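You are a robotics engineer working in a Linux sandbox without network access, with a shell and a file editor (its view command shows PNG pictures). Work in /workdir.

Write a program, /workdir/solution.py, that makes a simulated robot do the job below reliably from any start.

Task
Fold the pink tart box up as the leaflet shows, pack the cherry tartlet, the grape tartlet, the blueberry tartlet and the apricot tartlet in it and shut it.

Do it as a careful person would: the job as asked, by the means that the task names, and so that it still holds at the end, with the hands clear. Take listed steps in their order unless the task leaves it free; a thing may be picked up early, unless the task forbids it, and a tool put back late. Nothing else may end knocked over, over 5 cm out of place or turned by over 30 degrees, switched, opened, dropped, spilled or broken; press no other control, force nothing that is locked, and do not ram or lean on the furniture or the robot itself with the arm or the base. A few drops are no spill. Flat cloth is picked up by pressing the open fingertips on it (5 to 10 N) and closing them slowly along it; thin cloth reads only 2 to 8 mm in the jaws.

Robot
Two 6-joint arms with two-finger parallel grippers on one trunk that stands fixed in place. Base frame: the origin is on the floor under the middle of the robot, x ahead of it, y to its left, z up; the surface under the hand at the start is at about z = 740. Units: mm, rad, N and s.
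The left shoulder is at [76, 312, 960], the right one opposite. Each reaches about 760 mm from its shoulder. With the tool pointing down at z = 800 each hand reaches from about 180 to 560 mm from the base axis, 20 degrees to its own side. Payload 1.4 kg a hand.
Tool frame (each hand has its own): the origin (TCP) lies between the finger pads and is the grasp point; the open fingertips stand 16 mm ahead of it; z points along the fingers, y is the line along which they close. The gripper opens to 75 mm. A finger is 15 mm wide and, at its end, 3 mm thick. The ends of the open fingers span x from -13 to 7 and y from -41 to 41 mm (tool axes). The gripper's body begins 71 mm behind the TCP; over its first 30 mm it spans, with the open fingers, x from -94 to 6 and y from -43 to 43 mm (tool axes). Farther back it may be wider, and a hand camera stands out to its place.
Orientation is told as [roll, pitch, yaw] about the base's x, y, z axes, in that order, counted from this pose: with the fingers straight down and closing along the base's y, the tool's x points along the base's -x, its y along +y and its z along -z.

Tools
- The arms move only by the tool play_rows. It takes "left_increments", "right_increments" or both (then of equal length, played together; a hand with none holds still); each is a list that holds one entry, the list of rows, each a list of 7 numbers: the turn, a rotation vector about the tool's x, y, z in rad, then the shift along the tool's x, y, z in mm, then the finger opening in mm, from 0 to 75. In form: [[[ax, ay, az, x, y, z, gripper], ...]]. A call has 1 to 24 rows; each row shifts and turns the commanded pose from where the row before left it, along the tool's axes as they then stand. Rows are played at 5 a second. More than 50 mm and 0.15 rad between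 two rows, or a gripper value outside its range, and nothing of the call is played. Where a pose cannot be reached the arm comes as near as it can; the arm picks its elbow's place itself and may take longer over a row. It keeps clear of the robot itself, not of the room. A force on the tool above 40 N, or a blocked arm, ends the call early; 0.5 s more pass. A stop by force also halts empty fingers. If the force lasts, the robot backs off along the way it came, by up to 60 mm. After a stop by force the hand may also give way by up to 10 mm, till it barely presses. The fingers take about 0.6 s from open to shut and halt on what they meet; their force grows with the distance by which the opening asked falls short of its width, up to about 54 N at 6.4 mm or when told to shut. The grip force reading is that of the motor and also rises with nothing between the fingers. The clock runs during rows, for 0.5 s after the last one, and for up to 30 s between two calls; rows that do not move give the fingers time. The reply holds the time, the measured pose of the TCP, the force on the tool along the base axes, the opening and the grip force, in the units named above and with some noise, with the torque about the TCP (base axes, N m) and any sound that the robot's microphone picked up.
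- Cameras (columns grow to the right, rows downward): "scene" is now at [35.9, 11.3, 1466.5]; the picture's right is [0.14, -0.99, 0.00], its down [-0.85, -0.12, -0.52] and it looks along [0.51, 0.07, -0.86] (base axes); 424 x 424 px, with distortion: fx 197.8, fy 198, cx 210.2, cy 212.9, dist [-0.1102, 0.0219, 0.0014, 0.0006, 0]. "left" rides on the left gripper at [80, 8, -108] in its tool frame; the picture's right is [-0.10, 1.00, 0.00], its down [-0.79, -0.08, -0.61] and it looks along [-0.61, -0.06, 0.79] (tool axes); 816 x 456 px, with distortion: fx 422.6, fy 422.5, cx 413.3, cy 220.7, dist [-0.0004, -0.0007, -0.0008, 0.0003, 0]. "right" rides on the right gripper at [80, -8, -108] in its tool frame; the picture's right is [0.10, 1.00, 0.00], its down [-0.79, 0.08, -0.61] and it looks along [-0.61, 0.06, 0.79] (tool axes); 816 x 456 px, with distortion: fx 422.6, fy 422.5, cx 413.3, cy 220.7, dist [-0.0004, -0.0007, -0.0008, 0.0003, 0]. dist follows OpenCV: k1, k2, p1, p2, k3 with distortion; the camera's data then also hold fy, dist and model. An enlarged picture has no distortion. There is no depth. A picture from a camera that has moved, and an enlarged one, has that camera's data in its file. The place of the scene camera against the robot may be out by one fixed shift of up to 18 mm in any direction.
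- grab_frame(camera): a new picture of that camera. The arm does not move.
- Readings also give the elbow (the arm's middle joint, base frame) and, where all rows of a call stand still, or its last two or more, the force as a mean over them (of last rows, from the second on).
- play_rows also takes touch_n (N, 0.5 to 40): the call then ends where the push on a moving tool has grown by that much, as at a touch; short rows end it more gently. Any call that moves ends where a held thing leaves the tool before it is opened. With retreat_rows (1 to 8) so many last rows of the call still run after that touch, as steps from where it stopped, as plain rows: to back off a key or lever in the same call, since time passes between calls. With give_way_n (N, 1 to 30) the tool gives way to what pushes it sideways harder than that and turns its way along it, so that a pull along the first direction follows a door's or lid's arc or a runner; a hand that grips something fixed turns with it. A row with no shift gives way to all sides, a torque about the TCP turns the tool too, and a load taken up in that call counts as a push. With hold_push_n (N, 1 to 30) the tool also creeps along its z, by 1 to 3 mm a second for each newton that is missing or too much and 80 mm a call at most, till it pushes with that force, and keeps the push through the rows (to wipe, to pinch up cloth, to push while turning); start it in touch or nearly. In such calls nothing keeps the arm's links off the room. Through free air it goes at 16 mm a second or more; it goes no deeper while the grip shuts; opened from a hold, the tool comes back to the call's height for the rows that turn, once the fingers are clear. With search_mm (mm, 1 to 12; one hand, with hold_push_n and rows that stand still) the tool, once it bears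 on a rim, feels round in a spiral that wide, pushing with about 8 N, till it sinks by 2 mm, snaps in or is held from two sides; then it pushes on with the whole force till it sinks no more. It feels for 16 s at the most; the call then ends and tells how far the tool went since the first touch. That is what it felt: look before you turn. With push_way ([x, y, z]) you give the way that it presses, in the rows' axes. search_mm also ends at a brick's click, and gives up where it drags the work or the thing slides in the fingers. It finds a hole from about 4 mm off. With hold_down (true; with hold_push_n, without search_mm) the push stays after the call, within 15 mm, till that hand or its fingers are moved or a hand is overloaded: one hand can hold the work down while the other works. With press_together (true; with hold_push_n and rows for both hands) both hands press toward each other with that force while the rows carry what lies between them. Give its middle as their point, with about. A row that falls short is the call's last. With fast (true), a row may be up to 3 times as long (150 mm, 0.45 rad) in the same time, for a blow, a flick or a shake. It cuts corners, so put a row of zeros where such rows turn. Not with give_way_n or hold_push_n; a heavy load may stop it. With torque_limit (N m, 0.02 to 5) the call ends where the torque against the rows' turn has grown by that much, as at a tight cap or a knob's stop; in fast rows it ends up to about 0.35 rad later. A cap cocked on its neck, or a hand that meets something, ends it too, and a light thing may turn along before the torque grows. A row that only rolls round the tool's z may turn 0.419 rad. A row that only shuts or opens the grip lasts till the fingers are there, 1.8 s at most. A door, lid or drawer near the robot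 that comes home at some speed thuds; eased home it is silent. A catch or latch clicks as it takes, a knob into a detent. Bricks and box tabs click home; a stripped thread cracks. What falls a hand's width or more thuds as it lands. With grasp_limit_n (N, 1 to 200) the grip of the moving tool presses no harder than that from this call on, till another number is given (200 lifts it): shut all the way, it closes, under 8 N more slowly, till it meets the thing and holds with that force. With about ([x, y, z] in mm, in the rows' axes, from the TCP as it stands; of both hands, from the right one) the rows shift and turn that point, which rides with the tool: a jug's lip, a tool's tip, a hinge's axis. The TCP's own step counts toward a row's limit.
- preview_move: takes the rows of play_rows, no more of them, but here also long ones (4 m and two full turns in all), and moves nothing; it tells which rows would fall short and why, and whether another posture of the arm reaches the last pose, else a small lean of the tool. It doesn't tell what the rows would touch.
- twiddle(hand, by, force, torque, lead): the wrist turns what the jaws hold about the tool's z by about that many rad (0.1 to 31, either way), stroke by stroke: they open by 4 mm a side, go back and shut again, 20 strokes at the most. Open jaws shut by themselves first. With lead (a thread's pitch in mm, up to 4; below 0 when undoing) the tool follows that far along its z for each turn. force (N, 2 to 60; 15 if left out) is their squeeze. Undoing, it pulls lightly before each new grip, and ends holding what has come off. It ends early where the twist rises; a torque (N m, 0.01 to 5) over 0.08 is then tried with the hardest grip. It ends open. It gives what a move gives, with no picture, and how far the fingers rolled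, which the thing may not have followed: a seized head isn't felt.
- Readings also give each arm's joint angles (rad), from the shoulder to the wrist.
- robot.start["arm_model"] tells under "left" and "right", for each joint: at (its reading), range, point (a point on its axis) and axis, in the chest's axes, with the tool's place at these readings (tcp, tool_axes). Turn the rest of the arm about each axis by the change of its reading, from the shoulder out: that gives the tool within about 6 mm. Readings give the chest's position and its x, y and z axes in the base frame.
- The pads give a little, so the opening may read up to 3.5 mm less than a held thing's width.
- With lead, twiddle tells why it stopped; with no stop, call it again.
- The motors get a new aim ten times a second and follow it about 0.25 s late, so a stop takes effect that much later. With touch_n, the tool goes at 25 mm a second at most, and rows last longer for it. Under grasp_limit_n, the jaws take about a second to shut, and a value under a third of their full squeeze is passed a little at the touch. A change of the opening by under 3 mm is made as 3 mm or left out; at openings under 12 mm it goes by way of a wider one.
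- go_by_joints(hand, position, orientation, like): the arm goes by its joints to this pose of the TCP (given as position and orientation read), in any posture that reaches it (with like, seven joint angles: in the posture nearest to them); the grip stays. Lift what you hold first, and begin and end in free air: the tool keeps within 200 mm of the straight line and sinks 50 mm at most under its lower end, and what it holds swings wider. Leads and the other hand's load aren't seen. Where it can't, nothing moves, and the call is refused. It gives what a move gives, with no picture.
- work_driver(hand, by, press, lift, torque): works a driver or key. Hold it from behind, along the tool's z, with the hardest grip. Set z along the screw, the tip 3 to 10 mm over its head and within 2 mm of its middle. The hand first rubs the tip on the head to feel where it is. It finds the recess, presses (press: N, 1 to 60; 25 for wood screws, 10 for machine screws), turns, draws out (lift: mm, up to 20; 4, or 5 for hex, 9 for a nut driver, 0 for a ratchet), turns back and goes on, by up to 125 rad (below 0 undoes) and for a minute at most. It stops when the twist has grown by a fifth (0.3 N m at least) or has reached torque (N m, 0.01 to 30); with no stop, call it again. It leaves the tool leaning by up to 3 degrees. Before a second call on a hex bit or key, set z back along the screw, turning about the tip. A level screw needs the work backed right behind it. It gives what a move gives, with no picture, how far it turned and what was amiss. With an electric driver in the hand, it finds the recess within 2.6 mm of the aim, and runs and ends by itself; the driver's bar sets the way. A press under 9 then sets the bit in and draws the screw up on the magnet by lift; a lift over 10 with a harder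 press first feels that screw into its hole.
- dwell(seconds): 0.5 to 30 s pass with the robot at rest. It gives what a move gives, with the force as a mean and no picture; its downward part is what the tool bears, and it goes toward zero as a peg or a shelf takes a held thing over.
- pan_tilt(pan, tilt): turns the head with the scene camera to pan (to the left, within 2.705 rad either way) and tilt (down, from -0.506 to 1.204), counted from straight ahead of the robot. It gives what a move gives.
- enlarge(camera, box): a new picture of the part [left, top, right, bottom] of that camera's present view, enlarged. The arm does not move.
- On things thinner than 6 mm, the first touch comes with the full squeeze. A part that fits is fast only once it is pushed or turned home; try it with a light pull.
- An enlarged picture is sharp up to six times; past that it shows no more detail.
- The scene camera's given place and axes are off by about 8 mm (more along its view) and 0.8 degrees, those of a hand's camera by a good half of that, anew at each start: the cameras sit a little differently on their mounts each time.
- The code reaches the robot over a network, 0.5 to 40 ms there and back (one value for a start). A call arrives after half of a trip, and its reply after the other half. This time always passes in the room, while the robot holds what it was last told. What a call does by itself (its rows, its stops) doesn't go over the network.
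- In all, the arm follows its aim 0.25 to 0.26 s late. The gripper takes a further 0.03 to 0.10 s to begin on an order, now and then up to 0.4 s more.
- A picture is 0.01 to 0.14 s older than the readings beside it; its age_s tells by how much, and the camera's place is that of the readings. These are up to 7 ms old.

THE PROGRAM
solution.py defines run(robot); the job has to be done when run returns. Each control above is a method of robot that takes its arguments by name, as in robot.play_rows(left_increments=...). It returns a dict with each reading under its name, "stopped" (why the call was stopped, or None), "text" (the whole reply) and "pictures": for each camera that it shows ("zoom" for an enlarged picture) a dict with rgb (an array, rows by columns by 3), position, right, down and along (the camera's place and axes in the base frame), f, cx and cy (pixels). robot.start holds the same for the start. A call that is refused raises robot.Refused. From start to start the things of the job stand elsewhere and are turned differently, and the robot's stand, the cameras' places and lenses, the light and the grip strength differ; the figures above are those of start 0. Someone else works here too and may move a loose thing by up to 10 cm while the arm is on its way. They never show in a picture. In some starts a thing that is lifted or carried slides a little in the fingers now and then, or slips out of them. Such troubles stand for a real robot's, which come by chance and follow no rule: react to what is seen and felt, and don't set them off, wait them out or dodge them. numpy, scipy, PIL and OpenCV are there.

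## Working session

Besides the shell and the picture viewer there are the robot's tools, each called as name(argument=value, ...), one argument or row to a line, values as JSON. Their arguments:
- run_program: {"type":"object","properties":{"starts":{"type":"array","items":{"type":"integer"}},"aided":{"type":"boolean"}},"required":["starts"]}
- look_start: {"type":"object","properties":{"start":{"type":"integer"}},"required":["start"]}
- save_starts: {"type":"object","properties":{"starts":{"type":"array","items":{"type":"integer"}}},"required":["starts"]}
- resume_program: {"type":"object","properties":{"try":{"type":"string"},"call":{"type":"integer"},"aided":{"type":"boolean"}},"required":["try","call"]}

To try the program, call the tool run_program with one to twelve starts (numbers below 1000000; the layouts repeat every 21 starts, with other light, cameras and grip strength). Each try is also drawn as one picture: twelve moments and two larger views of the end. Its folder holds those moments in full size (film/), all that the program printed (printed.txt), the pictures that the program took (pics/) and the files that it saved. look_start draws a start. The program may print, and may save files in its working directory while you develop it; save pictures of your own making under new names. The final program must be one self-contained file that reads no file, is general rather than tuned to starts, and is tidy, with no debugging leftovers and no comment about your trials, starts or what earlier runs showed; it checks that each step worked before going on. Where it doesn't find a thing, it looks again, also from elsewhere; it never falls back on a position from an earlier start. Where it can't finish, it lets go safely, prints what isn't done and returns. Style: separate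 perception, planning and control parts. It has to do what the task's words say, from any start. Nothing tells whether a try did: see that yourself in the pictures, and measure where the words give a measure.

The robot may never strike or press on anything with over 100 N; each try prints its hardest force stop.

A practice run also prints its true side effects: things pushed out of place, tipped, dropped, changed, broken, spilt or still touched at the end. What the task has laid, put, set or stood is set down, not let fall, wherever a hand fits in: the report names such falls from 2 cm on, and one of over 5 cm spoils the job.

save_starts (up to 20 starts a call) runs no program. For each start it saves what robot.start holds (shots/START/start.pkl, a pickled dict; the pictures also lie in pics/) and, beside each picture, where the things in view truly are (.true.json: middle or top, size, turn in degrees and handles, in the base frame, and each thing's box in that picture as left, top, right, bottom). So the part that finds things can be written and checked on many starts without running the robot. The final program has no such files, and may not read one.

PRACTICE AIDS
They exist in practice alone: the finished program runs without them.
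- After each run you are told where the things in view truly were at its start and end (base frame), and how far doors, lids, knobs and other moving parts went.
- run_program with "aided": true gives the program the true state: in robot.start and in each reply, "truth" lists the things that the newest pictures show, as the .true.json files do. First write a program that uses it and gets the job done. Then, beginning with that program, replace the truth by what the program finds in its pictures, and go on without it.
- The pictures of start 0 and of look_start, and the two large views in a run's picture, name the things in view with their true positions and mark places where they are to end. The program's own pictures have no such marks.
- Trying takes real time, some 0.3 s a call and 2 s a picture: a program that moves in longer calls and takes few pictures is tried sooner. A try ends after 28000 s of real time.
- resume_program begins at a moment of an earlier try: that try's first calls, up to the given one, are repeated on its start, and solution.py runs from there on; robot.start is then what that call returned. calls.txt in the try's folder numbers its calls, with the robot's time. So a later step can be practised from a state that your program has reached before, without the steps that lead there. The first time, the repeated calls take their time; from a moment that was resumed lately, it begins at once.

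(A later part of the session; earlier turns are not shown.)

```bash
cd /workdir && cat src/b_perception.py
```

```text
# ======================================================================================
# Perception
# ======================================================================================

class Camera:
    """A picture with its lens.  The pose's axes are right, down and along."""

    def __init__(self, picture):
        self.rgb = np.asarray(picture["rgb"])
        self.focal = vec(picture["f"], picture.get("fy") or picture["f"])
        self.centre = vec(picture["cx"], picture["cy"])
        dist = picture.get("dist")
        self.dist = np.zeros(5) if dist is None else vec(*dist)
        self.given = pose(axes(picture["along"], picture["right"]), picture["position"])
        self.pose = self.given

    def project(self, points):
        local = (points - self.pose[:3, 3]) @ self.pose[:3, :3]
        depth = np.maximum(local[..., 2], 1.0)
        x, y = local[..., 0] / depth, local[..., 1] / depth
        k1, k2, p1, p2, k3 = self.dist
        r2 = np.minimum(x * x + y * y, 4.0)
        gain = 1 + r2 * (k1 + r2 * (k2 + r2 * k3))
        bent = np.stack([x * gain + 2 * p1 * x * y + p2 * (r2 + 2 * x * x),
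                         y * gain + p1 * (r2 + 2 * y * y) + 2 * p2 * x * y], -1)
        return bent * self.focal + self.centre

    def slopes(self, points):
        """Pixels per mm of each point's motion along x, y and z."""
        at = self.project(points)
        return np.stack([self.project(points + 0.1 * axis) - at for axis in np.eye(3)], -1) / 0.1

    def shows(self, pixels, border=3):
        height, width = self.rgb.shape[:2]
        return ((pixels > border) & (pixels < vec(width, height) - 1 - border)).all(-1)


def sample(image, pixels, order=1):
    return map_coordinates(image, [pixels[..., 1], pixels[..., 0]], order=order, mode="nearest")


def image_normals(slopes, tangents, outward):
    along = unit(np.einsum("nij,nj->ni", slopes, tangents))
    normals = along[:, ::-1] * [1, -1]
    return normals * np.sign((normals * np.einsum("nij,nj->ni", slopes, outward)).sum(1))[:, None]


def find_drops(image, pixels, normals, reach, blocked=None):
    """Along each normal, within its reach: where the image falls most steeply, and by how much."""
    steps = np.arange(-np.ceil(reach.max()) - 1.5, np.ceil(reach.max()) + 1.6, 0.5)
    lines = pixels[:, None] + normals[:, None] * steps[:, None]
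    beside = 1.5 * normals[:, None, ::-1] * [1, -1]
    profile = (sample(image, lines - beside) + sample(image, lines) + sample(image, lines + beside)) / 3
    drops, steps = profile[:, :-4] - profile[:, 4:], steps[2:-2]
    if blocked is not None:
        drops = drops * (1 - sample(blocked, lines[:, 2:-2], 0))
    favour = np.clip(1 - 0.5 * (steps / (reach[:, None] + 0.5)) ** 2, 0, 1) * (np.abs(steps) <= reach[:, None])
    best = np.clip((drops * favour).argmax(1), 1, len(steps) - 2)
    before, peak, after = (drops[np.arange(len(best)), best + k] for k in (-1, 0, 1))
    shift = np.clip(0.5 * (before - after) / np.minimum(before - 2 * peak + after, -1e-6), -1, 1)
    return steps[best] + 0.5 * shift, np.where(peak >= np.maximum(before, after), peak, 0.0)


def points_along(a, b, spacing, inset=1.5):
    length = np.linalg.norm(b - a)
    count = int((length - 2 * inset) / spacing + 0.6)
    shares = (inset + (np.arange(count) + 0.5) / max(count, 1) * (length - 2 * inset)) / length
    return a + shares[:, None] * (b - a)


def make_edge_points():
    """Points on the blank's cut edges and creases: place, direction, outward normal, panel, edge, kind."""
    rows = []

    def add(name, a, b, outward, crease):
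        for point in points_along(a, b, 5.0):
            rows.append((*point, CARD / 2, *unit(b - a), 0, *outward, 0, list(PANELS).index(name), add.edge, crease))
        add.edge += 1

    add.edge = 0
    for panel in PANELS.values():
        for a, b in panel.cuts:
            normal = unit(b - a)[::-1] * [1, -1]
            add(panel.name, a, b, normal * np.sign(normal @ (a - panel.middle)), 0)
        if panel.parent:
            a, b = (vec(*p, 0) - panel.pivot for p in panel.outline[[0, -1]])
            a, b = (panel.pivot[:2] + panel.axis[:2] * (p @ panel.axis) for p in (a, b))
            normal = panel.axis[1::-1] * [1, -1]
            add(panel.name, a, b, normal * np.sign(normal @ (a - panel.middle)), 1)
    for slot in SLOTS:
        for a, b in zip(slot, slot[1:]):
            add("base", a, b, unit(slot[:4].mean(0) - (a + b) / 2), 0)
    rows = np.array(rows)
    return rows[:, :3], rows[:, 3:6], rows[:, 6:9], rows[:, 9].astype(int), rows[:, 10].astype(int), rows[:, 11] > 0


EDGE_AT, EDGE_ALONG, EDGE_OUT, EDGE_PANEL, EDGE_ID, EDGE_IS_CREASE = make_edge_points()
MOVED_BY = np.array([[hinge in lineage(name) for hinge in HINGES] for name in PANELS])
PARENT_OF = np.array([list(PANELS).index(panel.parent or "base") for panel in PANELS.values()])


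def moved_by(creases):
    """Which panels these creases move."""
    return MOVED_BY[:, [HINGES.index(crease) for crease in creases]].any(1)


def panels_hit(poses, eye, points):
    """For each panel and sight line: how far behind the point the line meets the panel (nan: not at all)."""
    behind = np.full((len(PANELS), len(points)), np.nan)
    for i, (name, panel) in enumerate(PANELS.items()):
        rotation, origin = poses[name][:3, :3], poses[name][:3, 3]
        start, ends = (eye - origin) @ rotation, (points - origin) @ rotation
        ways = unit(ends - start)
        travel = (CARD / 2 - start[2]) / np.where(np.abs(ways[:, 2]) < 1e-6, 1e-6, ways[:, 2])
        hit = (panel.outside(start + ways * travel[:, None]) < 0) & (travel > 0)
        behind[i, hit] = (travel - np.linalg.norm(ends - start, axis=1))[hit]
    return behind


def visible_edges(poses, eye):
    """The box's edge points that an eye sees with card on their inner side and something else outside."""
    placed = np.array(list(poses.values()))
    rotations = placed[EDGE_PANEL, :3, :3]
    points = np.einsum("nij,nj->ni", rotations, EDGE_AT) + placed[EDGE_PANEL, :3, 3]
    along, outward = (np.einsum("nij,nj->ni", rotations, v) for v in (EDGE_ALONG, EDGE_OUT))
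    view = unit(eye - points)
    facing = (rotations[:, :, 2] * view).sum(1)
    cut_shows = ((outward * view).sum(1) > 0.15) & ~EDGE_IS_CREASE
    across = unit(cross(along, view))
    across *= np.sign((across * outward).sum(1))[:, None]
    parent_inward = np.einsum("nij,nj->ni", placed[PARENT_OF[EDGE_PANEL], :3, :3], EDGE_OUT)
    on_skyline = (parent_inward * across).sum(1) < 0.05
    points = points + CARD / 2 * np.where(EDGE_IS_CREASE[:, None], across, np.sign(facing)[:, None] * rotations[:, :, 2])
    own = np.arange(len(PANELS))[:, None] == EDGE_PANEL
    before = np.where(own, np.nan, panels_hit(poses, eye, points - 1.5 * across))
    beyond = np.where(own, np.nan, panels_hit(poses, eye, points + 2.0 * across))
    hidden = (before < -2.5).any(0) | (beyond < -2.5).any(0)
    against_card = (beyond > -2.5).any(0)
    usable = (np.abs(facing) > 0.2) & ~hidden & (cut_shows | ~against_card) & (on_skyline | ~EDGE_IS_CREASE)
    return np.flatnonzero(usable), points[usable], along[usable], across[usable]


def finger_edges(opening):
    """Points, directions and outward normals of the fingers' outline as their own camera sees it."""
    pieces = [((6.5, 2.36, 13.3), (6.5, 6.37, -9.3), 8, EY), ((6.5, 6.97, -12.3), (6.5, 23.56, -52), 10, EY),
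              ((6.5, 0.9, 14.26), (6.5, 2.1, 14.26), 3, EZ)]
    if opening > 50:
        pieces += [((-8.68, 0, 12.26), (-19.25, 0, 0.1), 5, -EY), ((-20.25, 0, -1.9), (-42.23, 0, -35), 8, -EY)]
    rows = [np.r_[(point + EY * opening / 2) * side, np.subtract(b, a) * side, outward * side]
            for side in (vec(1, 1, 1), vec(1, -1, 1)) for a, b, count, outward in pieces
            for point in np.linspace(a, b, count)]
    return np.split(np.array(rows), 3, axis=1)


def card_brightness(rgb):
    """An image in which the pink card is brighter than the table, its own cut edges and the robot."""
    rgb = rgb.astype(np.float32)
    return cv2.GaussianBlur(rgb[..., 2] - 0.45 * rgb[..., 1], (0, 0), 0.8)


def robot_shapes(tool, joints, opening):
    """Convex pieces that enclose one arm, as (corners, padding)."""
    def block(xs, ys, zs):
        return apply(tool, [(x, y, z) for x in xs for y in ys for z in zs])

    shapes = [(block((-94, 6), (-48, 48), (-101, -60)), 3), (apply(tool, [(-44, 0, -95), (-44, 0, -175)]), 35),
              (apply(tool, [(-20, 0, -125), (80, 0, -120)]), 14), (apply(tool, [(80, 0, -110)]), 24),
              (joints[4:6], 50), (joints[3:5], 55), (joints[2:4], 50), (joints[1:3], 55)]
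    for s in (1, -1):
        finger = [(7, 0, 15), (-8, 0, 15), (7, 3, 15), (-8, 3, 15), (7, 0, -62), (7, 27, -62), (-70, 0, -62), (-70, 27, -62)]
        shapes.append((apply(tool, (finger + EY * opening / 2) * [1, s, 1]), 2))
    return shapes


def paint_shapes(camera, shapes):
    mask = np.zeros(camera.rgb.shape[:2], np.uint8)
    for corners, padding in shapes:
        cloud = (corners[:, None] + padding * np.vstack([np.eye(3), -np.eye(3), unit(np.indices((2, 2, 2)).reshape(3, -1).T - 0.5)])).reshape(-1, 3)
        depth = (cloud - camera.pose[:3, 3]) @ camera.pose[:3, 2]
        if (depth > 15).sum() >= 3:
            pixels = np.clip(camera.project(cloud[depth > 15]), -8000, 8000).astype(np.int32)
            cv2.fillConvexPoly(mask, cv2.convexHull(pixels), 1)
    return mask


def top_pixels(camera, corner, size, scale, height=TABLE):
    """Where a level grid lies in the picture: its rows run along x from the corner, its columns along y."""
    grid = np.indices((size[0] // scale, size[1] // scale)).transpose(1, 2, 0) * scale + corner
    return camera.project(np.dstack([grid, np.full(grid.shape[:2], height)])).astype(np.float32)


def top_view(camera, pixels):
    return cv2.remap(camera.rgb, pixels[..., 0], pixels[..., 1], cv2.INTER_LINEAR).astype(np.float32)


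def find_blank(camera):
    """Place and turn of the flat blank on the table, and how well a pink patch there has its shape (up to 1)."""
    corner, scale, half = vec(-250, -1000), 4, 95
    view = top_view(camera, top_pixels(camera, corner, (1300, 2000), scale))
    pinkness = np.log(view + 8) @ np.float32([1, -2, 1])
    masks = [(pinkness > level).astype(np.float32) for level in (0.0, 0.07, 0.15)]
    found = []
    for yaw in np.radians(np.arange(-180, 180, 4)):
        shape = np.zeros((2 * half + 1, 2 * half + 1), np.float32)
        for panel in PANELS.values():
            cv2.fillPoly(shape, [np.round(panel.outline @ turn(EZ * yaw)[:2, :2].T / scale + half).astype(np.int32)[:, ::-1]], 1)
        ring = cv2.dilate(shape, np.ones((13, 13))) - shape
        for mask in masks:
            _, score, _, (column, row) = cv2.minMaxLoc(cv2.matchTemplate(mask, shape / shape.sum() - ring / ring.sum(), cv2.TM_CCORR))
            found.append((score, *(corner + scale * (vec(row, column) + half)), yaw))
    score, *place = max(found)
    return place, score


FILLINGS = vec((0.82, 0.18, 1.0), (0.02, 0.78, 0.48), (0.18, 0.0, 1.0), (0.28, 0.93, 0.1))
FILLING_SPREADS = vec((0.17, 0.1, 0.3), (0.08, 0.12, 0.15), (0.1, 0.13, 0.3), (0.1, 0.17, 0.06))


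def find_tartlets(camera, blocked, middle, span):
    """For each kind of tartlet that shows within a span of a place: where the middle of its rim is.

    A tartlet is a ring of crust; its kind is told by the redness, yellowness and roughness of what fills it.
    """
    scale, height, corner = 2, TABLE + BOARD + TART_HEIGHT - 4, middle[:2] - span
    pixels = top_pixels(camera, corner, (2 * span, 2 * span), scale, height)
    red, green, blue = np.log(top_view(camera, pixels) + 12).transpose(2, 0, 1)
    shown = (camera.shows(pixels) & (sample(blocked, pixels, 0) == 0)).astype(np.float32)
    x, y = scale * (np.indices((37, 37)) - 18)
    radius, sector = np.hypot(x, y), np.floor(np.arctan2(y, x) / (np.pi / 4)) % 8

    def mean(image, where):
        return cv2.filter2D(image, -1, (where / where.sum()).astype(np.float32))

    crust = np.clip(red - blue, 0, 1.1)
    rims = np.array([mean(crust, (sector == k) & (abs(radius - 23.5) < 2.5)) for k in range(8)])
    around = np.array([mean(np.maximum(crust, 0.8 * (1 - shown)), (sector == k) & (abs(radius - 33) < 2.5)) for k in range(8)])
    roundness = np.sort(rims - around, 0)[3:6].mean(0) - np.maximum(0.7 - np.sort(rims, 0)[1], 0) - (mean(shown, radius < 24) < 0.8)
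    roughness = np.abs(green - cv2.GaussianBlur(green, (0, 0), 2))
    filling = np.dstack([mean(image, radius < 15) for image in (red - green, green - blue, 2 * roughness)])
    scores = np.array([np.minimum(roundness, 0.2 + 0.3 * roundness) - 0.04 * np.linalg.norm((filling - usual) / spread, axis=2)
                       for usual, spread in zip(FILLINGS, FILLING_SPREADS)])
    found, grid = {}, corner + scale * np.indices(roundness.shape).transpose(1, 2, 0)
    while scores.max() > 0.06:
        kind, row, column = np.unravel_index(scores.argmax(), scores.shape)
        place, share = fit_tartlet(camera, blocked, vec(*grid[row, column], height), vec(10, 10, 6))
        if share > 0.45:
            found[TARTLETS[kind]], scores[kind] = place, -1
        scores[:, np.linalg.norm(grid - grid[row, column], axis=2) < (45 if share > 0.45 else 12)] = -1
    return found


def fit_tartlet(camera, blocked, guess, doubt):
    """The middle of a tartlet's rim from its outline, and the share of that outline that fits."""
    rgb = camera.rgb.astype(np.float32)
    image = cv2.GaussianBlur(100 * np.log((rgb[..., 0] + 40) / (rgb[..., 2] + 40)), (0, 0), 1.0)
    angles = np.linspace(0, 2 * np.pi, 90, endpoint=False)
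    outward = np.c_[np.cos(angles), np.sin(angles), 0 * angles]
    place, share = np.array(guess, float), 0.0
    for reach in (12, 9, 6, 4, 3, 3):
        points = place + TART_RADIUS * outward
        pixels = camera.project(points)
        wall_shows = (unit(camera.pose[:3, 3] - points) * (outward - TART_TAPER * EZ)).sum(1) > 0
        seen = camera.shows(pixels) & (sample(blocked, pixels, 0) == 0) & ~wall_shows
        if seen.sum() < 15:
            return place, 0.0
        slopes = camera.slopes(points[seen])
        normals = image_normals(slopes, cross(EZ, outward[seen]), outward[seen])
        pull = np.einsum("ni,nij->nj", normals, slopes)
        size = np.linalg.norm(pull, axis=1)
        miss, drop = find_drops(image, pixels[seen], normals, reach * np.linalg.norm(pull[:, :2], axis=1), blocked)
        pull, miss, step = pull / size[:, None], miss / size, np.zeros(3)
        for _ in range(4):
            weights = (drop > 6) * 0.5 / (1 + ((miss - pull @ step) / max(2, reach / 2)) ** 2) ** 2
            step = np.linalg.solve(np.diag(doubt ** -2.0) + pull.T @ (pull * weights[:, None]),
                                   pull.T @ (weights * miss) - (place - guess) / doubt ** 2)
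        place, share = place + step, ((drop > 6) & (np.abs(miss - pull @ step) < 1.6)).mean()
    return place, share


WOBBLE = vec(0.0015, 0.0015, 0.002, 0.003, 0.003, 0.003)
WOBBLE_REACH = 0.8


class Tracker:
    """Kalman filter over the arms' and cameras' errors and the box's place and crease angles."""

    def __init__(self, chains):
        self.chains = chains
        spreads = {"head": [12] * 3 + [0.012] * 3, "box": [20, 20, 0.1, 0.0005, 0.0005, 0.05], "creases": [0.002] * len(HINGES)}
        for hand in HANDS:
            spreads.update({(hand, "joints"): [0.03] * 6, (hand, "wobble"): WOBBLE,
                            (hand, "base"): [8, 8, 5, 0.015, 0.015, 0.002], (hand, "mount"): [4] * 3 + [0.007] * 3})
        ends = np.cumsum([len(spread) for spread in spreads.values()])
        self.part = {key: np.arange(end - len(spread), end) for (key, spread), end in zip(spreads.items(), ends)}
        self.cov = np.diag(np.concatenate(list(spreads.values())) ** 2)
        self.x = np.zeros(len(self.cov))
        self.x[self.part["box"][2]] = TABLE
        self.seen_at = {hand: np.zeros(6) for hand in HANDS}

    def get(self, *key):
        return self.x[self.part[key if len(key) > 1 else key[0]]]

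    # ---- what is believed ----

    def box(self):
        values = self.get("box")
        return pose(turn(EZ * values[5]) @ turn([*values[3:5], 0]), values[:3])

    def angles(self):
        return dict(zip(HINGES, self.get("creases")))

    def panels(self):
        return fold(self.box(), self.angles())

    def arm_errors(self, hand, q):
        """The arm's true base pose, and what to add to its joint readings near posture q."""
        base = self.get(hand, "base")
        lasting = np.exp(-np.linalg.norm(q - self.seen_at[hand]) / WOBBLE_REACH)
        return (pose(position=base[:3]) @ turn_about(self.chains[hand].points[0], base[3:]),
                self.get(hand, "joints") + lasting * self.get(hand, "wobble"))

    def links(self, hand, q):
        base, offsets = self.arm_errors(hand, q)
        tool, points, directions = self.chains[hand].links(q + offsets)
        return base @ tool, apply(base, points), directions @ base[:3, :3].T

    def solve(self, hand, goal, near):
        """Joint readings at which the tool truly stands at a pose, and the miss."""
        base, offsets = self.arm_errors(hand, near)
        q, miss = self.chains[hand].solve(np.linalg.inv(base) @ goal, near + offsets)
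        return q - self.arm_errors(hand, q - offsets)[1], miss

    def mount(self, hand):
        s = 1 if hand == "left" else -1
        error = self.get(hand, "mount")
        return pose(turn(error[3:]) @ axes((-0.609, -0.06 * s, 0.791), (-0.097 * s, 0.995, 0)), vec(80, 8 * s, -108) + error[:3])

    def place(self, camera, source, q=None):
        """Set a camera's pose to the believed one; return the filter's entries that move it, and their twists."""
        if source == "head":
            error = self.get("head")
            camera.pose = pose(position=error[:3]) @ turn_about(camera.given[:3, 3], error[3:]) @ camera.given
            return self.part["head"], rigid_twists(camera.pose[:3, 3])
        tool, points, directions = self.links(source, q)
        camera.pose = tool @ self.mount(source)
        joints = hinge_twist(points, directions)
        return (np.concatenate([self.part[source, key] for key in ("joints", "wobble", "base", "mount")]),
                np.vstack([joints, joints, rigid_twists(points[0]), rigid_twists(camera.pose[:3, 3], tool[:3, :3])]))

    # ---- what has been done ----

    def reset(self, index, value, spread):
        self.x[index] = value
        self.cov[index, :] = self.cov[:, index] = 0
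        self.cov[index, index] = np.square(spread)

    def expect(self, crease, angle, spread):
        self.reset(self.part["creases"][HINGES.index(crease)], angle, spread)

    def box_may_move(self, shift, twist, by=(0, 0, 0)):
        index = self.part["box"][[0, 1, 5]]
        self.x[index] += by
        self.cov[index, index] += np.square([shift, shift, twist])

    def arm_moved(self, hand, q):
        lasting = np.exp(-np.linalg.norm(q - self.seen_at[hand]) / WOBBLE_REACH) * 0.9
        index = self.part[hand, "wobble"]
        self.x[index] *= lasting
        self.cov[index, :] *= lasting
        self.cov[:, index] *= lasting
        self.cov[index, index] += (1 - lasting ** 2) * WOBBLE ** 2
        self.seen_at[hand] = q.copy()

    # ---- what is seen ----

    def update(self, measure, reaches):
        """Iterated, robust update.  measure(reach, cov) gives rows of (jacobian, miss, spread, weight)."""
        prior, information = self.x.copy(), np.linalg.inv(self.cov)
        total = information
        for reach in reaches:
            jacobian, miss, spread, weight = measure(reach)
            step = np.zeros_like(prior)
            for scale in (max(1.0, reach / 2), max(1.0, reach / 4), max(1.0, reach / 8)):
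                left = (miss - jacobian @ step) / spread
                weights = weight / (spread * scale) ** 2 / (1 + (left / (1.5 * scale)) ** 2) ** 2
                total = information + jacobian.T @ (jacobian * weights[:, None])
                step = np.linalg.solve(total, jacobian.T @ (weights * miss) - information @ (self.x - prior))
            self.x = self.x + step
        self.cov = np.linalg.inv(total)
        self.cov = (self.cov + self.cov.T) / 2
        return np.abs(miss - jacobian @ step) < 2.5 * spread

    def see_fingers(self, camera, hand, opening):
        """Find how the hand's camera sits from the outline of its own fingers."""
        darkness = -cv2.GaussianBlur(camera.rgb.astype(np.float32).mean(2), (0, 0), 0.7)
        points, along, outward = finger_edges(opening)

        def measure(reach):
            camera.pose = self.mount(hand)
            slopes = camera.slopes(points)
            normals = image_normals(slopes, along, outward)
            miss, drop = find_drops(darkness, camera.project(points), normals, np.full(len(points), reach))
            pull = np.einsum("ni,nij->nj", normals, slopes)
            jacobian = np.zeros((len(points), len(self.x)))
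            jacobian[:, self.part[hand, "mount"]] = -np.hstack([pull, cross(points, pull)]) @ rigid_twists(camera.pose[:3, 3]).T
            return jacobian, miss, np.full(len(points), 0.5), 0.5 * (drop > 15)

        return self.update(measure, (35, 25, 15, 8, 4, 2, 2)).mean()

    def edges_in_view(self, camera, poses, blocked, panels):
        """Of the chosen panels' edge points that the camera sees: index, place, pixel, normal, slopes and depth."""
        index, points, along, outward = visible_edges(poses, camera.pose[:3, 3])
        pixels = camera.project(points)
        depth = (points - camera.pose[:3, 3]) @ camera.pose[:3, 2]
        keep = panels[EDGE_PANEL[index]] & camera.shows(pixels) & (depth > 30) & (sample(blocked, pixels, 0) == 0)
        slopes = camera.slopes(points[keep])
        return index[keep], points[keep], pixels[keep], image_normals(slopes, along[keep], outward[keep]), slopes, depth[keep]

    def choose(self, camera, blocked, candidates):
        """Of several settings of some creases, the one whose edges the picture bears out best, and how well."""
        image, scores = card_brightness(camera.rgb), []
        for candidate in candidates:
            poses = fold(self.box(), {**self.angles(), **candidate})
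            index, _, pixels, normals, _, depth = self.edges_in_view(camera, poses, blocked, moved_by(candidate))
            drop = find_drops(image, pixels, normals, 0.8 + 0.7 * camera.focal[0] / depth, blocked)[1] if len(index) else depth
            scores.append((np.minimum(drop / 14, 1) - 0.4).sum())
        self.last_scores = np.array(scores)
        best = np.convolve(scores, [0.25, 0.5, 0.25], "same").argmax()
        return candidates[best], scores[best]

    def see_box(self, camera, source, q, blocked, ignore=()):
        """Fit the box's edges in a picture.  Returns the share and number of the edge points in view that fit."""
        image = card_brightness(camera.rgb)
        doubt = self.cov.copy()
        last = {}

        def measure(reach):
            entries, twists = self.place(camera, source, q)
            poses = self.panels()
            index, points, pixels, normals, slopes, depth = self.edges_in_view(camera, poses, blocked, ~moved_by(ignore))
            jacobian = np.zeros((len(index), len(self.x)))
            if len(index) == 0:
                last.update(index=index, found=np.zeros(0, bool), pixels=pixels, normals=pixels, miss=depth)
                return jacobian, depth, depth, depth
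            pull = np.einsum("ni,nij->nj", normals, slopes)
            lines = np.hstack([pull, cross(points, pull)])
            creases = np.array([hinge_twist(apply(poses[name], PANELS[name].pivot), poses[name][:3, :3] @ PANELS[name].axis)
                                for name in HINGES])
            jacobian[:, entries] = -lines @ twists.T
            jacobian[:, self.part["box"]] = lines @ rigid_twists(poses["base"][:3, 3]).T
            jacobian[:, self.part["creases"]] = lines @ creases.T * MOVED_BY[EDGE_PANEL[index]]
            spread = np.hypot(0.4, np.where(EDGE_IS_CREASE[index], 0.6, 0.25) * camera.focal[0] / depth)
            unsure = np.sqrt(np.einsum("ni,ij,nj->n", jacobian, doubt, jacobian))
            miss, drop = find_drops(image, pixels, normals, np.minimum(3 * unsure + 3 * spread, reach + spread), blocked)
            found = drop > 6
            crowd = np.bincount(EDGE_ID[index], found)[EDGE_ID[index]]
            last.update(index=index, found=found, pixels=pixels, normals=normals, miss=miss)
            return jacobian, miss, spread, found / (1 + crowd / 4)

        fits = self.update(measure, (70, 45, 30, 20, 12, 7, 4, 2, 2)) & last["found"]
        self.place(camera, source, q)
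        self.last_fit = dict(last, fits=fits)
        return fits.sum() / max(len(fits), 1), fits.sum()


class Eyes:
    """Takes the pictures and keeps the tracker up to date with them."""

    def __init__(self, robot, arms, tracker):
        self.robot, self.arms, self.tracker = robot, arms, tracker
        self.wide = None

    def turn_head(self, point):
        self.robot.pan_tilt(pan=float(np.arctan2(point[1], point[0])), tilt=1.05)

    def wide_view(self):
        self.wide = Camera(self.robot.grab_frame(camera="scene")["pictures"]["scene"])
        self.tracker.place(self.wide, "head")
        return self.wide

    def see_blank(self):
        """Find the flat blank anew.  Returns whether it was found."""
        place, score = find_blank(self.wide_view())
        if score < 0.45:
            return False
        self.tracker.reset(self.tracker.part["box"][[0, 1, 5]], place, [15, 15, 0.05])
        self.look_from_head((0, -70, 0), 300)
        return self.look_from_head((0, 20, 0))[0] > 0.5

    def zoom(self, point, radius):
        """The head's enlarged view of what lies within a radius of a point."""
        half = max(36, radius * self.wide.focal[0] / ((point - self.wide.pose[:3, 3]) @ self.wide.pose[:3, 2]))
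        middle = np.clip(self.wide.project(point), half, len(self.wide.rgb) - 1 - half)
        box = [int(v) for v in (*(middle - half), *(middle + half))]
        camera = Camera(self.robot.enlarge(camera="scene", box=box)["pictures"]["zoom"])
        self.tracker.place(camera, "head")
        return camera

    def hand_view(self, hand):
        camera = Camera(self.robot.grab_frame(camera=hand)["pictures"][hand])
        self.tracker.arm_moved(hand, self.arms[hand].q)
        self.tracker.place(camera, hand, self.arms[hand].q)
        return camera

    def robot_mask(self, camera, source):
        shapes = []
        for hand, arm in self.arms.items():
            own = robot_shapes(*self.tracker.links(hand, arm.q)[:2], arm.opening)
            shapes += own if hand != source else own[:1] + own[-2:]
        return paint_shapes(camera, shapes)

    def fit(self, camera, source, candidates=()):
        """Update the box from a picture.  Candidates are possible settings of creases whose angles are open."""
        tracker, q = self.tracker, None if source == "head" else self.arms[source].q
        blocked = self.robot_mask(camera, source)
        if candidates:
            doubt = tracker.cov.copy()
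            tracker.see_box(camera, source, q, blocked, ignore=candidates[0])
            tracker.cov = doubt
            for crease, angle in tracker.choose(camera, blocked, candidates)[0].items():
                tracker.expect(crease, angle, 0.04)
        return tracker.see_box(camera, source, q, blocked)

    def look(self, hand, candidates=()):
        return self.fit(self.hand_view(hand), hand, candidates)

    def look_from_head(self, point=(0, 0, 0), radius=190, candidates=()):
        return self.fit(self.zoom(apply(self.tracker.box(), point), radius), "head", candidates)

    def see_tartlets(self, middle, span, with_box=False):
        camera = self.hand_view("left")
        if with_box:
            self.fit(camera, "left")
        return find_tartlets(camera, self.robot_mask(camera, "left"), middle, span)

    def check_mount(self, hand):
        camera = self.hand_view(hand)
        self.tracker.see_fingers(camera, hand, self.arms[hand].opening)
        self.tracker.place(camera, hand, self.arms[hand].q)
        return self.fit(camera, hand)
```

```bash
cd /workdir && cat dev/dry.py dev/marg.py tmp/f.py dev/mont.py; ls runs | tail -12
```

```text
"""Kinematic dry run of solution.py: python3 dev/dry.py START"""
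import sys,os,json,pickle,runpy,numpy as np
from scipy.spatial.transform import Rotation
def truth_of(n):
    t=json.load(open(f'/workdir/shots/{n}/pics/000_scene.true.json'))
    return t if isinstance(t,list) else [v for v in t.values() if isinstance(v,list)][0]
class Fake:
    class Refused(Exception): pass
    dry=True
    def __init__(s,n,G):
        s.G=G; s.start=pickle.load(open(f'/workdir/shots/{n}/start.pkl','rb')); s.start['truth']=truth_of(n); s.start['truth']+=[dict(name=v,now=0.) for v in ('pink tart box '+x for x in G['TN'].values()) if v not in [t['name'] for t in s.start['truth']]]
        s.ch={h:G['Chain'](s.start,h) for h in G['HANDS']}; s.q={h:c.zero.copy() for h,c in s.ch.items()}
        s.cmd={h:s.ch[h].forward(s.q[h]) for h in s.q}; s.op={h:75. for h in s.q}; s.t=0
    def reply(s):
        r=dict(s.start); r['clock']=s.t
        for h in s.q:
            T=s.ch[h].forward(s.q[h]); r[h+'_position']=T[:3,3].tolist(); r[h+'_orientation']=Rotation.from_matrix(T[:3,:3]@s.G['POINTING_DOWN']).as_euler('xyz').tolist()
            r[h+'_joint angles']=np.insert(s.q[h],2,0).tolist(); r[h+'_opening']=s.op[h]
        r['pictures']=dict(r['pictures'],zoom=r['pictures']['scene']); r['stopped']=None; r['heard']='click'
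        return r
    def play_rows(s,**k):
        for h in s.q:
            rows=k.get(h+'_increments')
            if rows:
                assert 1<=len(rows[0])<=24
                for row in rows[0]:
                    assert np.linalg.norm(row[:3])<=0.15 and np.linalg.norm(row[3:6])<=50 and 0<=row[6]<=75,row
                    s.cmd[h]=s.cmd[h]@s.G['pose'](s.G['turn'](row[:3]),row[3:6]); s.q[h]=s.ch[h].solve(s.cmd[h],s.q[h])[0]; s.op[h]=max(row[6],{20:40,3.5:52}.get(k.get("grasp_limit_n"),0))
                n=len(rows[0])
        s.t+=0.5+0.2*n
        return s.reply()
    def low(s,tool,op):
        G=s.G
        if 'pts' not in s.__dict__: s.pts=np.vstack([[(x,y,z) for x in np.linspace(-94,6,5) for y in (-43,43) for z in range(-131,-70,10)],[(x,y,z) for x in (60,102) for y in (-31,31) for z in (-95,-125)]]); s.lows={}
        P=G['apply'](tool,np.vstack([s.pts,G['finger_points'](op)[::4]])); import traceback
        who=[f.name for f in traceback.extract_stack()]; who='/'.join(w for w in who[who.index('exp')+1:-2] if w not in('move','follow','<listcomp>'))
        for lim in (0,40):
            z=P[P[:,1]>lim,2].min(initial=999)-740; s.lows[who,lim]=min(s.lows.get((who,lim),999),z)
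    def go_by_joints(s,hand,position,orientation,like):
        s.q[hand]=np.delete(like,2); s.cmd[hand]=s.ch[hand].forward(s.q[hand]); s.t+=3; return s.reply()
    def __getattr__(s,n): return lambda **k: s.reply()
if __name__=='__main__':
    os.makedirs('/workdir/tmp/dry',exist_ok=True); os.chdir('/workdir/tmp/dry')
    G=runpy.run_path('/workdir/solution.py')
    for n in sys.argv[1:]:
        if os.path.exists('out.txt'): os.remove('out.txt')
        F=Fake(int(n),G); b=[t for t in F.start['truth'] if t['name']=='pink tart box'][0]['centre']; G['run'].__globals__['find_blank']=lambda c:([b[0],b[1],0],1)
        try: G['run'](F); print(n,'ok',round(F.t),'s; lowest over y>0/35:',*(f'{k[0]} {v:.0f}/{F.lows[k[0],40]:.0f}' for k,v in F.lows.items() if k[1]==0 and v<45))
        except G['Failed'] as e:
            import traceback; print(n,'FAILED',e,[f.lineno for f in traceback.extract_tb(e.__traceback__)], traceback.extract_tb(e.__traceback__)[2].line[:150])
"""joint margins of plans: exec after import"""
import sys,runpy,pickle,numpy as np
sys.path.insert(0,'/workdir/dev'); import dry
G=runpy.run_path('/workdir/solution.py'); globals().update(G); del print
np.set_printoptions(precision=2,suppress=True,linewidth=200)
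F=dry.Fake(3,G); J=Job(F); M=J.motion; T=J.tracker
def setbox(x,y,yaw=0): T.x[T.part['box'][[0,1,5]]]=[x,y,np.radians(yaw)]
def margin(hand,steps):
    """least joint margin (with the push), the joint, least x of the hand's parts"""
    ch=M.arms[hand].chain; q=None; worst=(9,0); lx=999
    for s in steps:
        q0,miss=T.solve(hand,s.tool,ch.guess(s.tool) if q is None else q)
        if q is None: q0,miss=T.solve(hand,s.tool,(q0+np.pi)%(2*np.pi)-np.pi)
        q=q0
        if miss>1: return 'far'
        c=q+ch.torques(q,s.push[:3],TIP,s.push[3:])/STIFFNESS
        m=np.minimum(np.minimum(q,c)-ch.low,ch.high-np.maximum(q,c)); worst=min(worst,(round(m.min(),2),int(m.argmin())))
        lx=min(lx,min(p[:,0].min()-r for p,r in robot_shapes(ch.forward(c),ch.links(c)[1],s.opening or 0)[:4]))
    return f'{worst[0]:.2f}j{worst[1]}x{lx:.0f}'
BOXES=[(398,-190,0),(385,-200,5),(410,-200,-5),(410,-180,5),(385,-180,-5)]
def over(hand,plan,label=''):
    o=[]
    for b in BOXES: setbox(*b); o.append(margin(hand,plan()))
    print(label,*o)
from scipy.spatial import ConvexHull
def cloud_of(hand,tool,opening):
    ch=M.arms[hand].chain; q=M.posture(hand,tool)
    if q is None: return None
    out=[]
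    for c,pad in robot_shapes(tool,ch.links(q)[1],opening):
        w=np.random.RandomState(0).dirichlet(np.full(len(c),0.15),150); out.append((np.vstack([c,w@c]),pad))
    return out
def apart(lsteps,rsteps):
    """least distance between the arms"""
    from scipy.spatial.distance import cdist
    best=(999,)
    for a in lsteps:
        A=cloud_of('left',a.tool,a.opening or 0)
        for b in rsteps:
            B=cloud_of('right',b.tool,b.opening or 0)
            if A is None or B is None: return 'far'
            best=min(best,min((round(cdist(p,r).min()-u-v),i,j) for i,(p,u) in enumerate(A) for j,(r,v) in enumerate(B)))
    return best
def hand_cloud(opening):
    P=[]
    for z in np.arange(-62,15.1,2.):
        b=np.interp(z,(-62,-35,0,12.3,15),(-60,-42.2,-19.3,-8.7,-7)); t=np.interp(z,(-62,-10,15),(27,6.4,2.2))
        P+=[(x,s*(opening/2+y),z) for s in (1,-1) for x in np.linspace(b,6.5,int((6.5-b)/3)+2) for y in (0,t)]
    P+=[(x,y,z) for x in np.arange(-94,6.1,4) for y in np.linspace(-43,43,22) for z in (-71,-86,-101) if z==-71 or x in(-94,6) or abs(y)==43]
    return np.array(P)
def clear(tool,opening,angles,skip=('base',)):
    """least distance from the hand to each panel, smallest first"""
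    poses=fold(T.box(),angles); W=apply(tool,hand_cloud(opening)); out=[]
    for n in PANELS:
        if n in skip: continue
        L=apply(np.linalg.inv(poses[n]),W); do=PANELS[n].outside(L); dz=np.abs(L[:,2]-1.5)-1.5
        out.append((round(float(np.where((do>0)&(dz>0),np.hypot(do,dz),np.maximum(do,dz)).min()),1),n))
    return min(out)
TRAY=dict.fromkeys(HINGES,1.571); TRAY.update(back=0.,lid=0.,flap=1.75)
def load(run,n):
    s=pickle.load(open(f'/workdir/runs/{run}/cp{n}.pkl','rb')); restore(J,s); return s
import sys,pickle,runpy,numpy as np,glob
G=runpy.run_path('/workdir/solution.py'); globals().update({k:v for k,v in G.items() if k!='print'})
np.set_printoptions(precision=2,suppress=True,linewidth=200)
run_,a,b=sys.argv[1],int(sys.argv[2]),int(sys.argv[3]); hand=sys.argv[4] if len(sys.argv)>4 else 'right'
L=pickle.load(open(f'runs/{run_}/log.pkl','rb')); cps=[pickle.load(open(f,'rb')) for f in glob.glob(f'runs/{run_}/cp*.pkl')]; cp=max((c for c in cps if c['n']<a),key=lambda c:c['n'])
ch=Chain.__new__(Chain); ch.__dict__.update(cp['chains'][hand]); A=cp['arms'][hand]
prev=None; C=ch.forward(A['command'])
for n in range(cp['n']+1,b+1):
    name,k,r=L[n-1]
    if hand+'_position' not in r: continue
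    P=pose(Rotation.from_euler('xyz',r[hand+'_orientation']).as_matrix()@POINTING_DOWN,r[hand+'_position'])
    for row in k.get(hand+'_increments',[[]])[0]: C=C@pose(turn(row[:3]),row[3:6])
    if name=='go_by_joints' and k['hand']==hand: C=pose(Rotation.from_euler('xyz',k['orientation']).as_matrix()@POINTING_DOWN,k['position'])
    if r['stopped']: C=P
    if n<a-1: continue
    q=ch.solve(P,vec(*r[hand+'_joint angles'])[Chain.USED])[0]; st=ch.solve(C,q)[0]-q
    if prev is not None:
        dq=q-prev; fr=np.where(dq>0.003,A['ahead'],np.where(dq<-0.003,A['astern'],0))
        Jm=np.array([ch.torques(q,e[:3],TIP,e[3:]) for e in np.eye(6)]).T
        w=np.linalg.solve(Jm,(st-fr)*STIFFNESS); lag=np.linalg.inv(P)@C
        print(n,'dq',(dq*100).round(0),'strain',(st*100).round(1),'push',w[:3].round(0),w[3:].round(2),'lag',np.linalg.norm(lag[:3,3]).round(),np.linalg.norm(turn_of(lag[:3,:3])).round(2),'F',r[hand+'_contact_force'])
    prev=q
import sys,glob,numpy as np
from PIL import Image, ImageDraw
def mont(fs,cols,out,scale=1.0,label=True):
    ims=[Image.open(f).convert('RGB') for f in fs]
    w=int(max(i.width for i in ims)*scale); h=int(max(i.height for i in ims)*scale)
    rows=(len(ims)+cols-1)//cols
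    M=Image.new('RGB',(w*cols,h*rows))
    for k,(i,f) in enumerate(zip(ims,fs)):
        i=i.resize((int(i.width*scale),int(i.height*scale)),Image.LANCZOS)
        if label: 
            d=ImageDraw.Draw(i); t=f.split('/')[-1][:-4]; d.rectangle([0,0,6*len(t)+4,12],fill='black'); d.text((2,0),t,fill='yellow')
        M.paste(i,((k%cols)*w,(k//cols)*h))
    M.save(out)
if __name__=='__main__':
    # mont.py run pattern cols [scale] [from] [to] [out]
    a=sys.argv
    run=sorted(glob.glob(f'/workdir/runs/{a[1]}*'))[0]
    fs=sorted(glob.glob(f'{run}/pics/*{a[2]}*.png'),key=lambda f:int(f.split('/')[-1].split('_')[0]))
    lo=int(a[5]) if len(a)>5 else 1; hi=int(a[6]) if len(a)>6 else 99999
    fs=[f for f in fs if lo<=int(f.split('/')[-1].split('_')[0])<=hi]
    print([f.split('/')[-1][:-4] for f in fs])
    mont(fs,int(a[3]),'/workdir/tmp/'+(a[7] if len(a)>7 else 'a')+'.png',float(a[4]) if len(a)>4 else 1)
065_start0
065_start1
065_start4
065_start6
066_start13
066_start14
066_start18
066_start19
066_start2
066_start4
066_start5
066_start6
```

```bash
cd /workdir && awk '/== CP 441/,/== CP 470/' runs/066_start19/out.txt | cut -c1-200; awk '/== CP 654/,0' runs/066_start19/out.txt | cut -c1-220 | tail -42; ls runs/066_start19 | grep -v -E "^look|^o0|^cp"; ls runs/066_start19/film
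```

```text
== CP 441 t=661 wings | (384,-190,2)y-8 NS=90 FS=90 NFE=90 FFE=90 FBE=91 front=89 rim=90 inner=89 FW=95 
  look#443 r 0.68 66 err(6,-3,0) 
#444 prise r[-23 -287 4][-23 -348 1] e[2 -2 1] F[4 2 18] g61/0 | 
#445 prise r[-23 -294 4][-23 -343 1] e[2 -3 1] F[2 0 18] g49/16 | (383,-193,2)y-7 
#446 prise r[-23 -304 4][-23 -342 1] e[2 -1 -0] F[-3 2 20] g38/13 | (383,-192,2)y-7 
#447 prise r[-23 -302 5][-24 -329 29] e[2 3 -1] F[-4 -1 29] g36/16 | flap=46 
#448 leave r[-20 -316 71][-20 -391 73] e[5 -9 2] F[-3 3 0] g75/0 | flap=18 
  look#450 r 0.57 56 err(7,-4,-1) flap=18/18 score
#451 tilt_up r[-25 -269 4][-25 -344 2] e[0 -1 0] F[1 -2 20] g75/0 | 
#452 tilt_up r[-24 -270 4][-25 -338 2] e[1 -1 -0] F[1 -2 20] g68/12 | 
#453 tilt_up r[-24 -272 5][-25 -334 13] e[0 -0 1] F[1 -1 18] g63/6 | flap=37 
#454 tilt_up r[-24 -274 5][-25 -327 22] e[0 -2 1] F[1 -2 14] g55/6 | (383,-191,2)y-7 flap=52 FW=89 
#455 tilt_up r[-24 -278 5][-25 -319 27] e[0 -5 0] F[0 -1 24] g47/7 | (384,-189,2)y-7 flap=65 
#456 tilt_up r[-25 -279 4][-25 -311 30] e[-0 -8 1] F[-1 -2 24] g41/6 | (384,-186,2)y-7 flap=74 
#458 leave r[-23 -279 70][-24 -354 72] e[2 -6 1] F[-3 2 0] g75/0 | (385,-185,2)y-7 flap=39 
  look#460 r 0.70 62 err(6,-5,-1) flap=39/39 score
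#461 tilt_up r[-24 -264 4][-24 -339 1] e[1 -3 -0] F[-1 -0 20] g75/0 | 
#462 tilt_up r[-23 -265 4][-24 -319 1] e[1 4 -0] F[2 -1 20] g54/3 | (385,-186,2)y-7 flap=59 
#463 tilt_up r[-24 -265 4][-24 -308 9] e[1 4 -0] F[2 -0 16] g43/1 | flap=83 
#464 tilt_up r[-24 -265 4][-24 -296 14] e[1 3 -1] F[2 -0 17] g33/4 | flap=108 
#465 tilt_up r[-25 -265 4][-25 -283 13] e[0 3 -1] F[-1 1 25] g21/0 | flap=145 
#466 tilt_up r[-25 -265 4][-25 -274 10] e[0 2 -1] F[-4 1 24] g10/5 | flap=162 
#468 leave r[-20 -273 72][-20 -348 74] e[5 -5 3] F[-2 1 -1] g75/0 | (385,-186,2)y-8 flap=92 
  look#470 r 0.37 25 err(5,-0,1) flap=92/92 score
== CP 470 t=712 flap | (385,-186,2)y-8 NS=90 FS=90 NFE=90 FFE=90 FBE=91 front=89 rim=90 inner=89 flap=92 NW=94 
#672 lower_lid r[-0 -38 174] e[-0 1 3] F[-1 -2 2] g0/44 | lid=22 
#673 lower_lid r[1 -27 167] e[1 3 4] F[0 -1 3] g0/44 | lid=28 
#674 lower_lid r[1 -21 156] e[1 0 0] F[0 -1 3] g0/44 | lid=33 
#675 unclamp_box l[-78 36 36] e[-1 -1 1] F[-3 5 3] g2/25 | 
#677 unclamp_box l[2 164 119][2 175 102] e[2 -0 1] F[-5 -1 1] g20/0 | (384,-116,1)y-2 
#678 lower_lid r[1 -14 146] e[1 -1 -1] F[-1 -1 3] g0/44 | back=90 lid=38 
#679 lower_lid r[1 -7 140] e[1 0 1] F[0 -2 3] g0/44 | lid=43 
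#680 lower_lid r[-1 -1 129] e[-1 1 -0] F[0 -1 4] g0/44 | lid=49 
#681 lower_lid r[-2 1 116] e[-2 -1 -4] F[-0 -2 2] g0/44 | (383,-116,1)y-2 lid=54 
#682 lower_lid r[-2 5 110] e[-2 0 -0] F[-0 -1 3] g0/44 | lid=58 
#683 lower_lid r[-0 8 101] e[-0 1 0] F[1 -0 3] g0/45 | (384,-116,1)y-2 lid=63 
#684 lower_lid r[1 7 92] e[1 -1 -0] F[-1 -2 3] g0/44 | lid=68 
  look#685 l 0.72 48 err(5,-4,-0) 
== CP 685 t=1017 lower | (384,-116,1)y-2 NS=90 FS=90 front=89 rim=90 inner=89 back=90 lid=68 flap=92 NW=94 FW=90 
#686 tuck_flap r[1 5 93] e[1 2 -1] F[-5 -1 1] g0/45 | lid=66 
#687 tuck_flap r[1 3 94] e[1 -1 -0] F[-0 1 -3] g0/44 | lid=65 
#688 tuck_flap l[-30 125 61][31 125 61] e[1 -0 -4] F[3 -1 -2] g60/0 | 
  look#689 l 0.67 76 err(4,-4,0) 
#690 follow_both l[-28 91 65][32 91 65] e[2 -3 1] F[-4 3 1] g60/0 r[1 2 94] e[1 -2 -0] F[5 1 -0] g0/45 | 
#691 follow_both l[30 94 62][-31 95 62] e[-0 -0 -2] F[4 -2 -1] g60/0 r[2 2 95] e[2 -1 0] F[2 0 2] g0/45 | 
#692 follow_both l[-30 94 62][30 94 62] e[-0 3 -0] F[4 -2 -2] g60/0 r[-0 3 95] e[-0 -1 1] F[-2 -1 1] g0/44 | 
#693 follow_both l[-30 86 65][30 86 66] e[-0 -2 6] F[-5 4 2] g60/0 r[-1 3 95] e[-1 -0 0] F[-4 -2 1] g0/45 | flap=95 
#694 follow_both l[-29 86 62][31 86 63] e[1 -2 3] F[-5 2 0] g60/0 r[-2 4 93] e[-2 1 -1] F[-4 -2 2] g0/44 | lid=66 
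#695 follow_both l[-30 87 57][31 87 57] e[1 2 -1] F[-5 4 1] g60/0 r[-2 5 93] e[-2 1 -2] F[5 0 0] g0/44 | 
#696 follow_both l[-29 80 57][31 80 58] e[1 -1 1] F[-4 5 1] g60/0 r[1 4 96] e[1 0 1] F[2 2 -2] g0/44 | flap=104 
#697 follow_both l[-29 75 57][31 75 57] e[1 -2 1] F[0 2 3] g60/0 r[2 3 96] e[2 0 1] F[-4 -0 2] g0/44 | back=90 flap=109 
#698 tuck_flap l[28 78 52][-32 79 52] e[-2 1 -4] F[-4 4 -1] g60/0 r[0 4 83] e[0 -2 -4] F[0 -3 8] g0/45 | lid=74 flap=107 
#699 tuck_flap l[28 78 52][-32 78 52] e[-2 -1 -4] F[1 -0 -2] g60/0 r[0 3 78] e[0 -6 -3] F[-1 -5 13] g0/45 | lid=79 
#700 tuck_flap l[29 79 52][-31 79 52] e[-1 -2 -4] F[2 -3 -4] g60/0 r[-0 3 77] e[-0 -8 3] F[-4 -7 19] g0/45 | 
#701 tuck_flap l[29 79 52][-32 80 53] e[-1 -3 -3] F[5 -2 -5] g60/0 r[0 3 76] e[0 -9 6] F[-3 -7 23] g0/45 | (384,-115,1)y-2 
slope 0.21799063500286148
#702 tuck_flap r[1 4 78] e[1 -7 3] F[-1 -0 3] g0/45 | 
#703 tuck_flap l[-29 145 65][32 145 65] e[2 2 -1] F[3 -2 -1] g60/0 | flap=92 
== CP 703 t=1034 tuck | (384,-115,1)y-2 NS=90 NFE=90 FFE=90 front=89 rim=90 inner=89 lid=80 flap=92 NW=94 FW=90 
#704 press_lid r[-7 9 56] e[-7 -3 -10] F[2 -0 2] g0/44 | (382,-115,1)y-2 lid=89 
#705 press_lid r[-0 11 64] e[-0 -1 -2] F[-1 1 -2] g0/44 | (383,-115,1)y-2 lid=86 
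#706 press_lid r[-0 13 59] e[-0 -0 1] F[1 -1 2] g0/44 | lid=88 
#707 press_lid r[-0 13 51] e[-0 -0 -2] F[1 -0 3] g0/44 | lid=92 
#709 press_lid r[5 -76 166] e[5 1 3] F[-0 -0 -2] g0/45 | (382,-115,1)y-2 lid=57 
  look#711 l 0.60 66 err(7,-4,0) 
== CP 711 t=1051 press | (382,-115,1)y-2 NFE=90 FFE=90 front=89 rim=90 inner=89 lid=57 flap=92 NW=94 FW=90 
END 711 1050.7 (382,-115,1)y-2 NFE=90 FFE=90 front=89 rim=90 inner=89 lid=57 flap=92 NW=94 FW=90 
calls.txt
film
film.png
log.pkl
out.txt
pics
printed.txt
solution.py
00_0s.png
01_35s.png
02_83s.png
03_122s.png
04_172s.png
05_245s.png
06_383s.png
07_526s.png
08_648s.png
09_763s.png
10_943s.png
11_1051s.png
```

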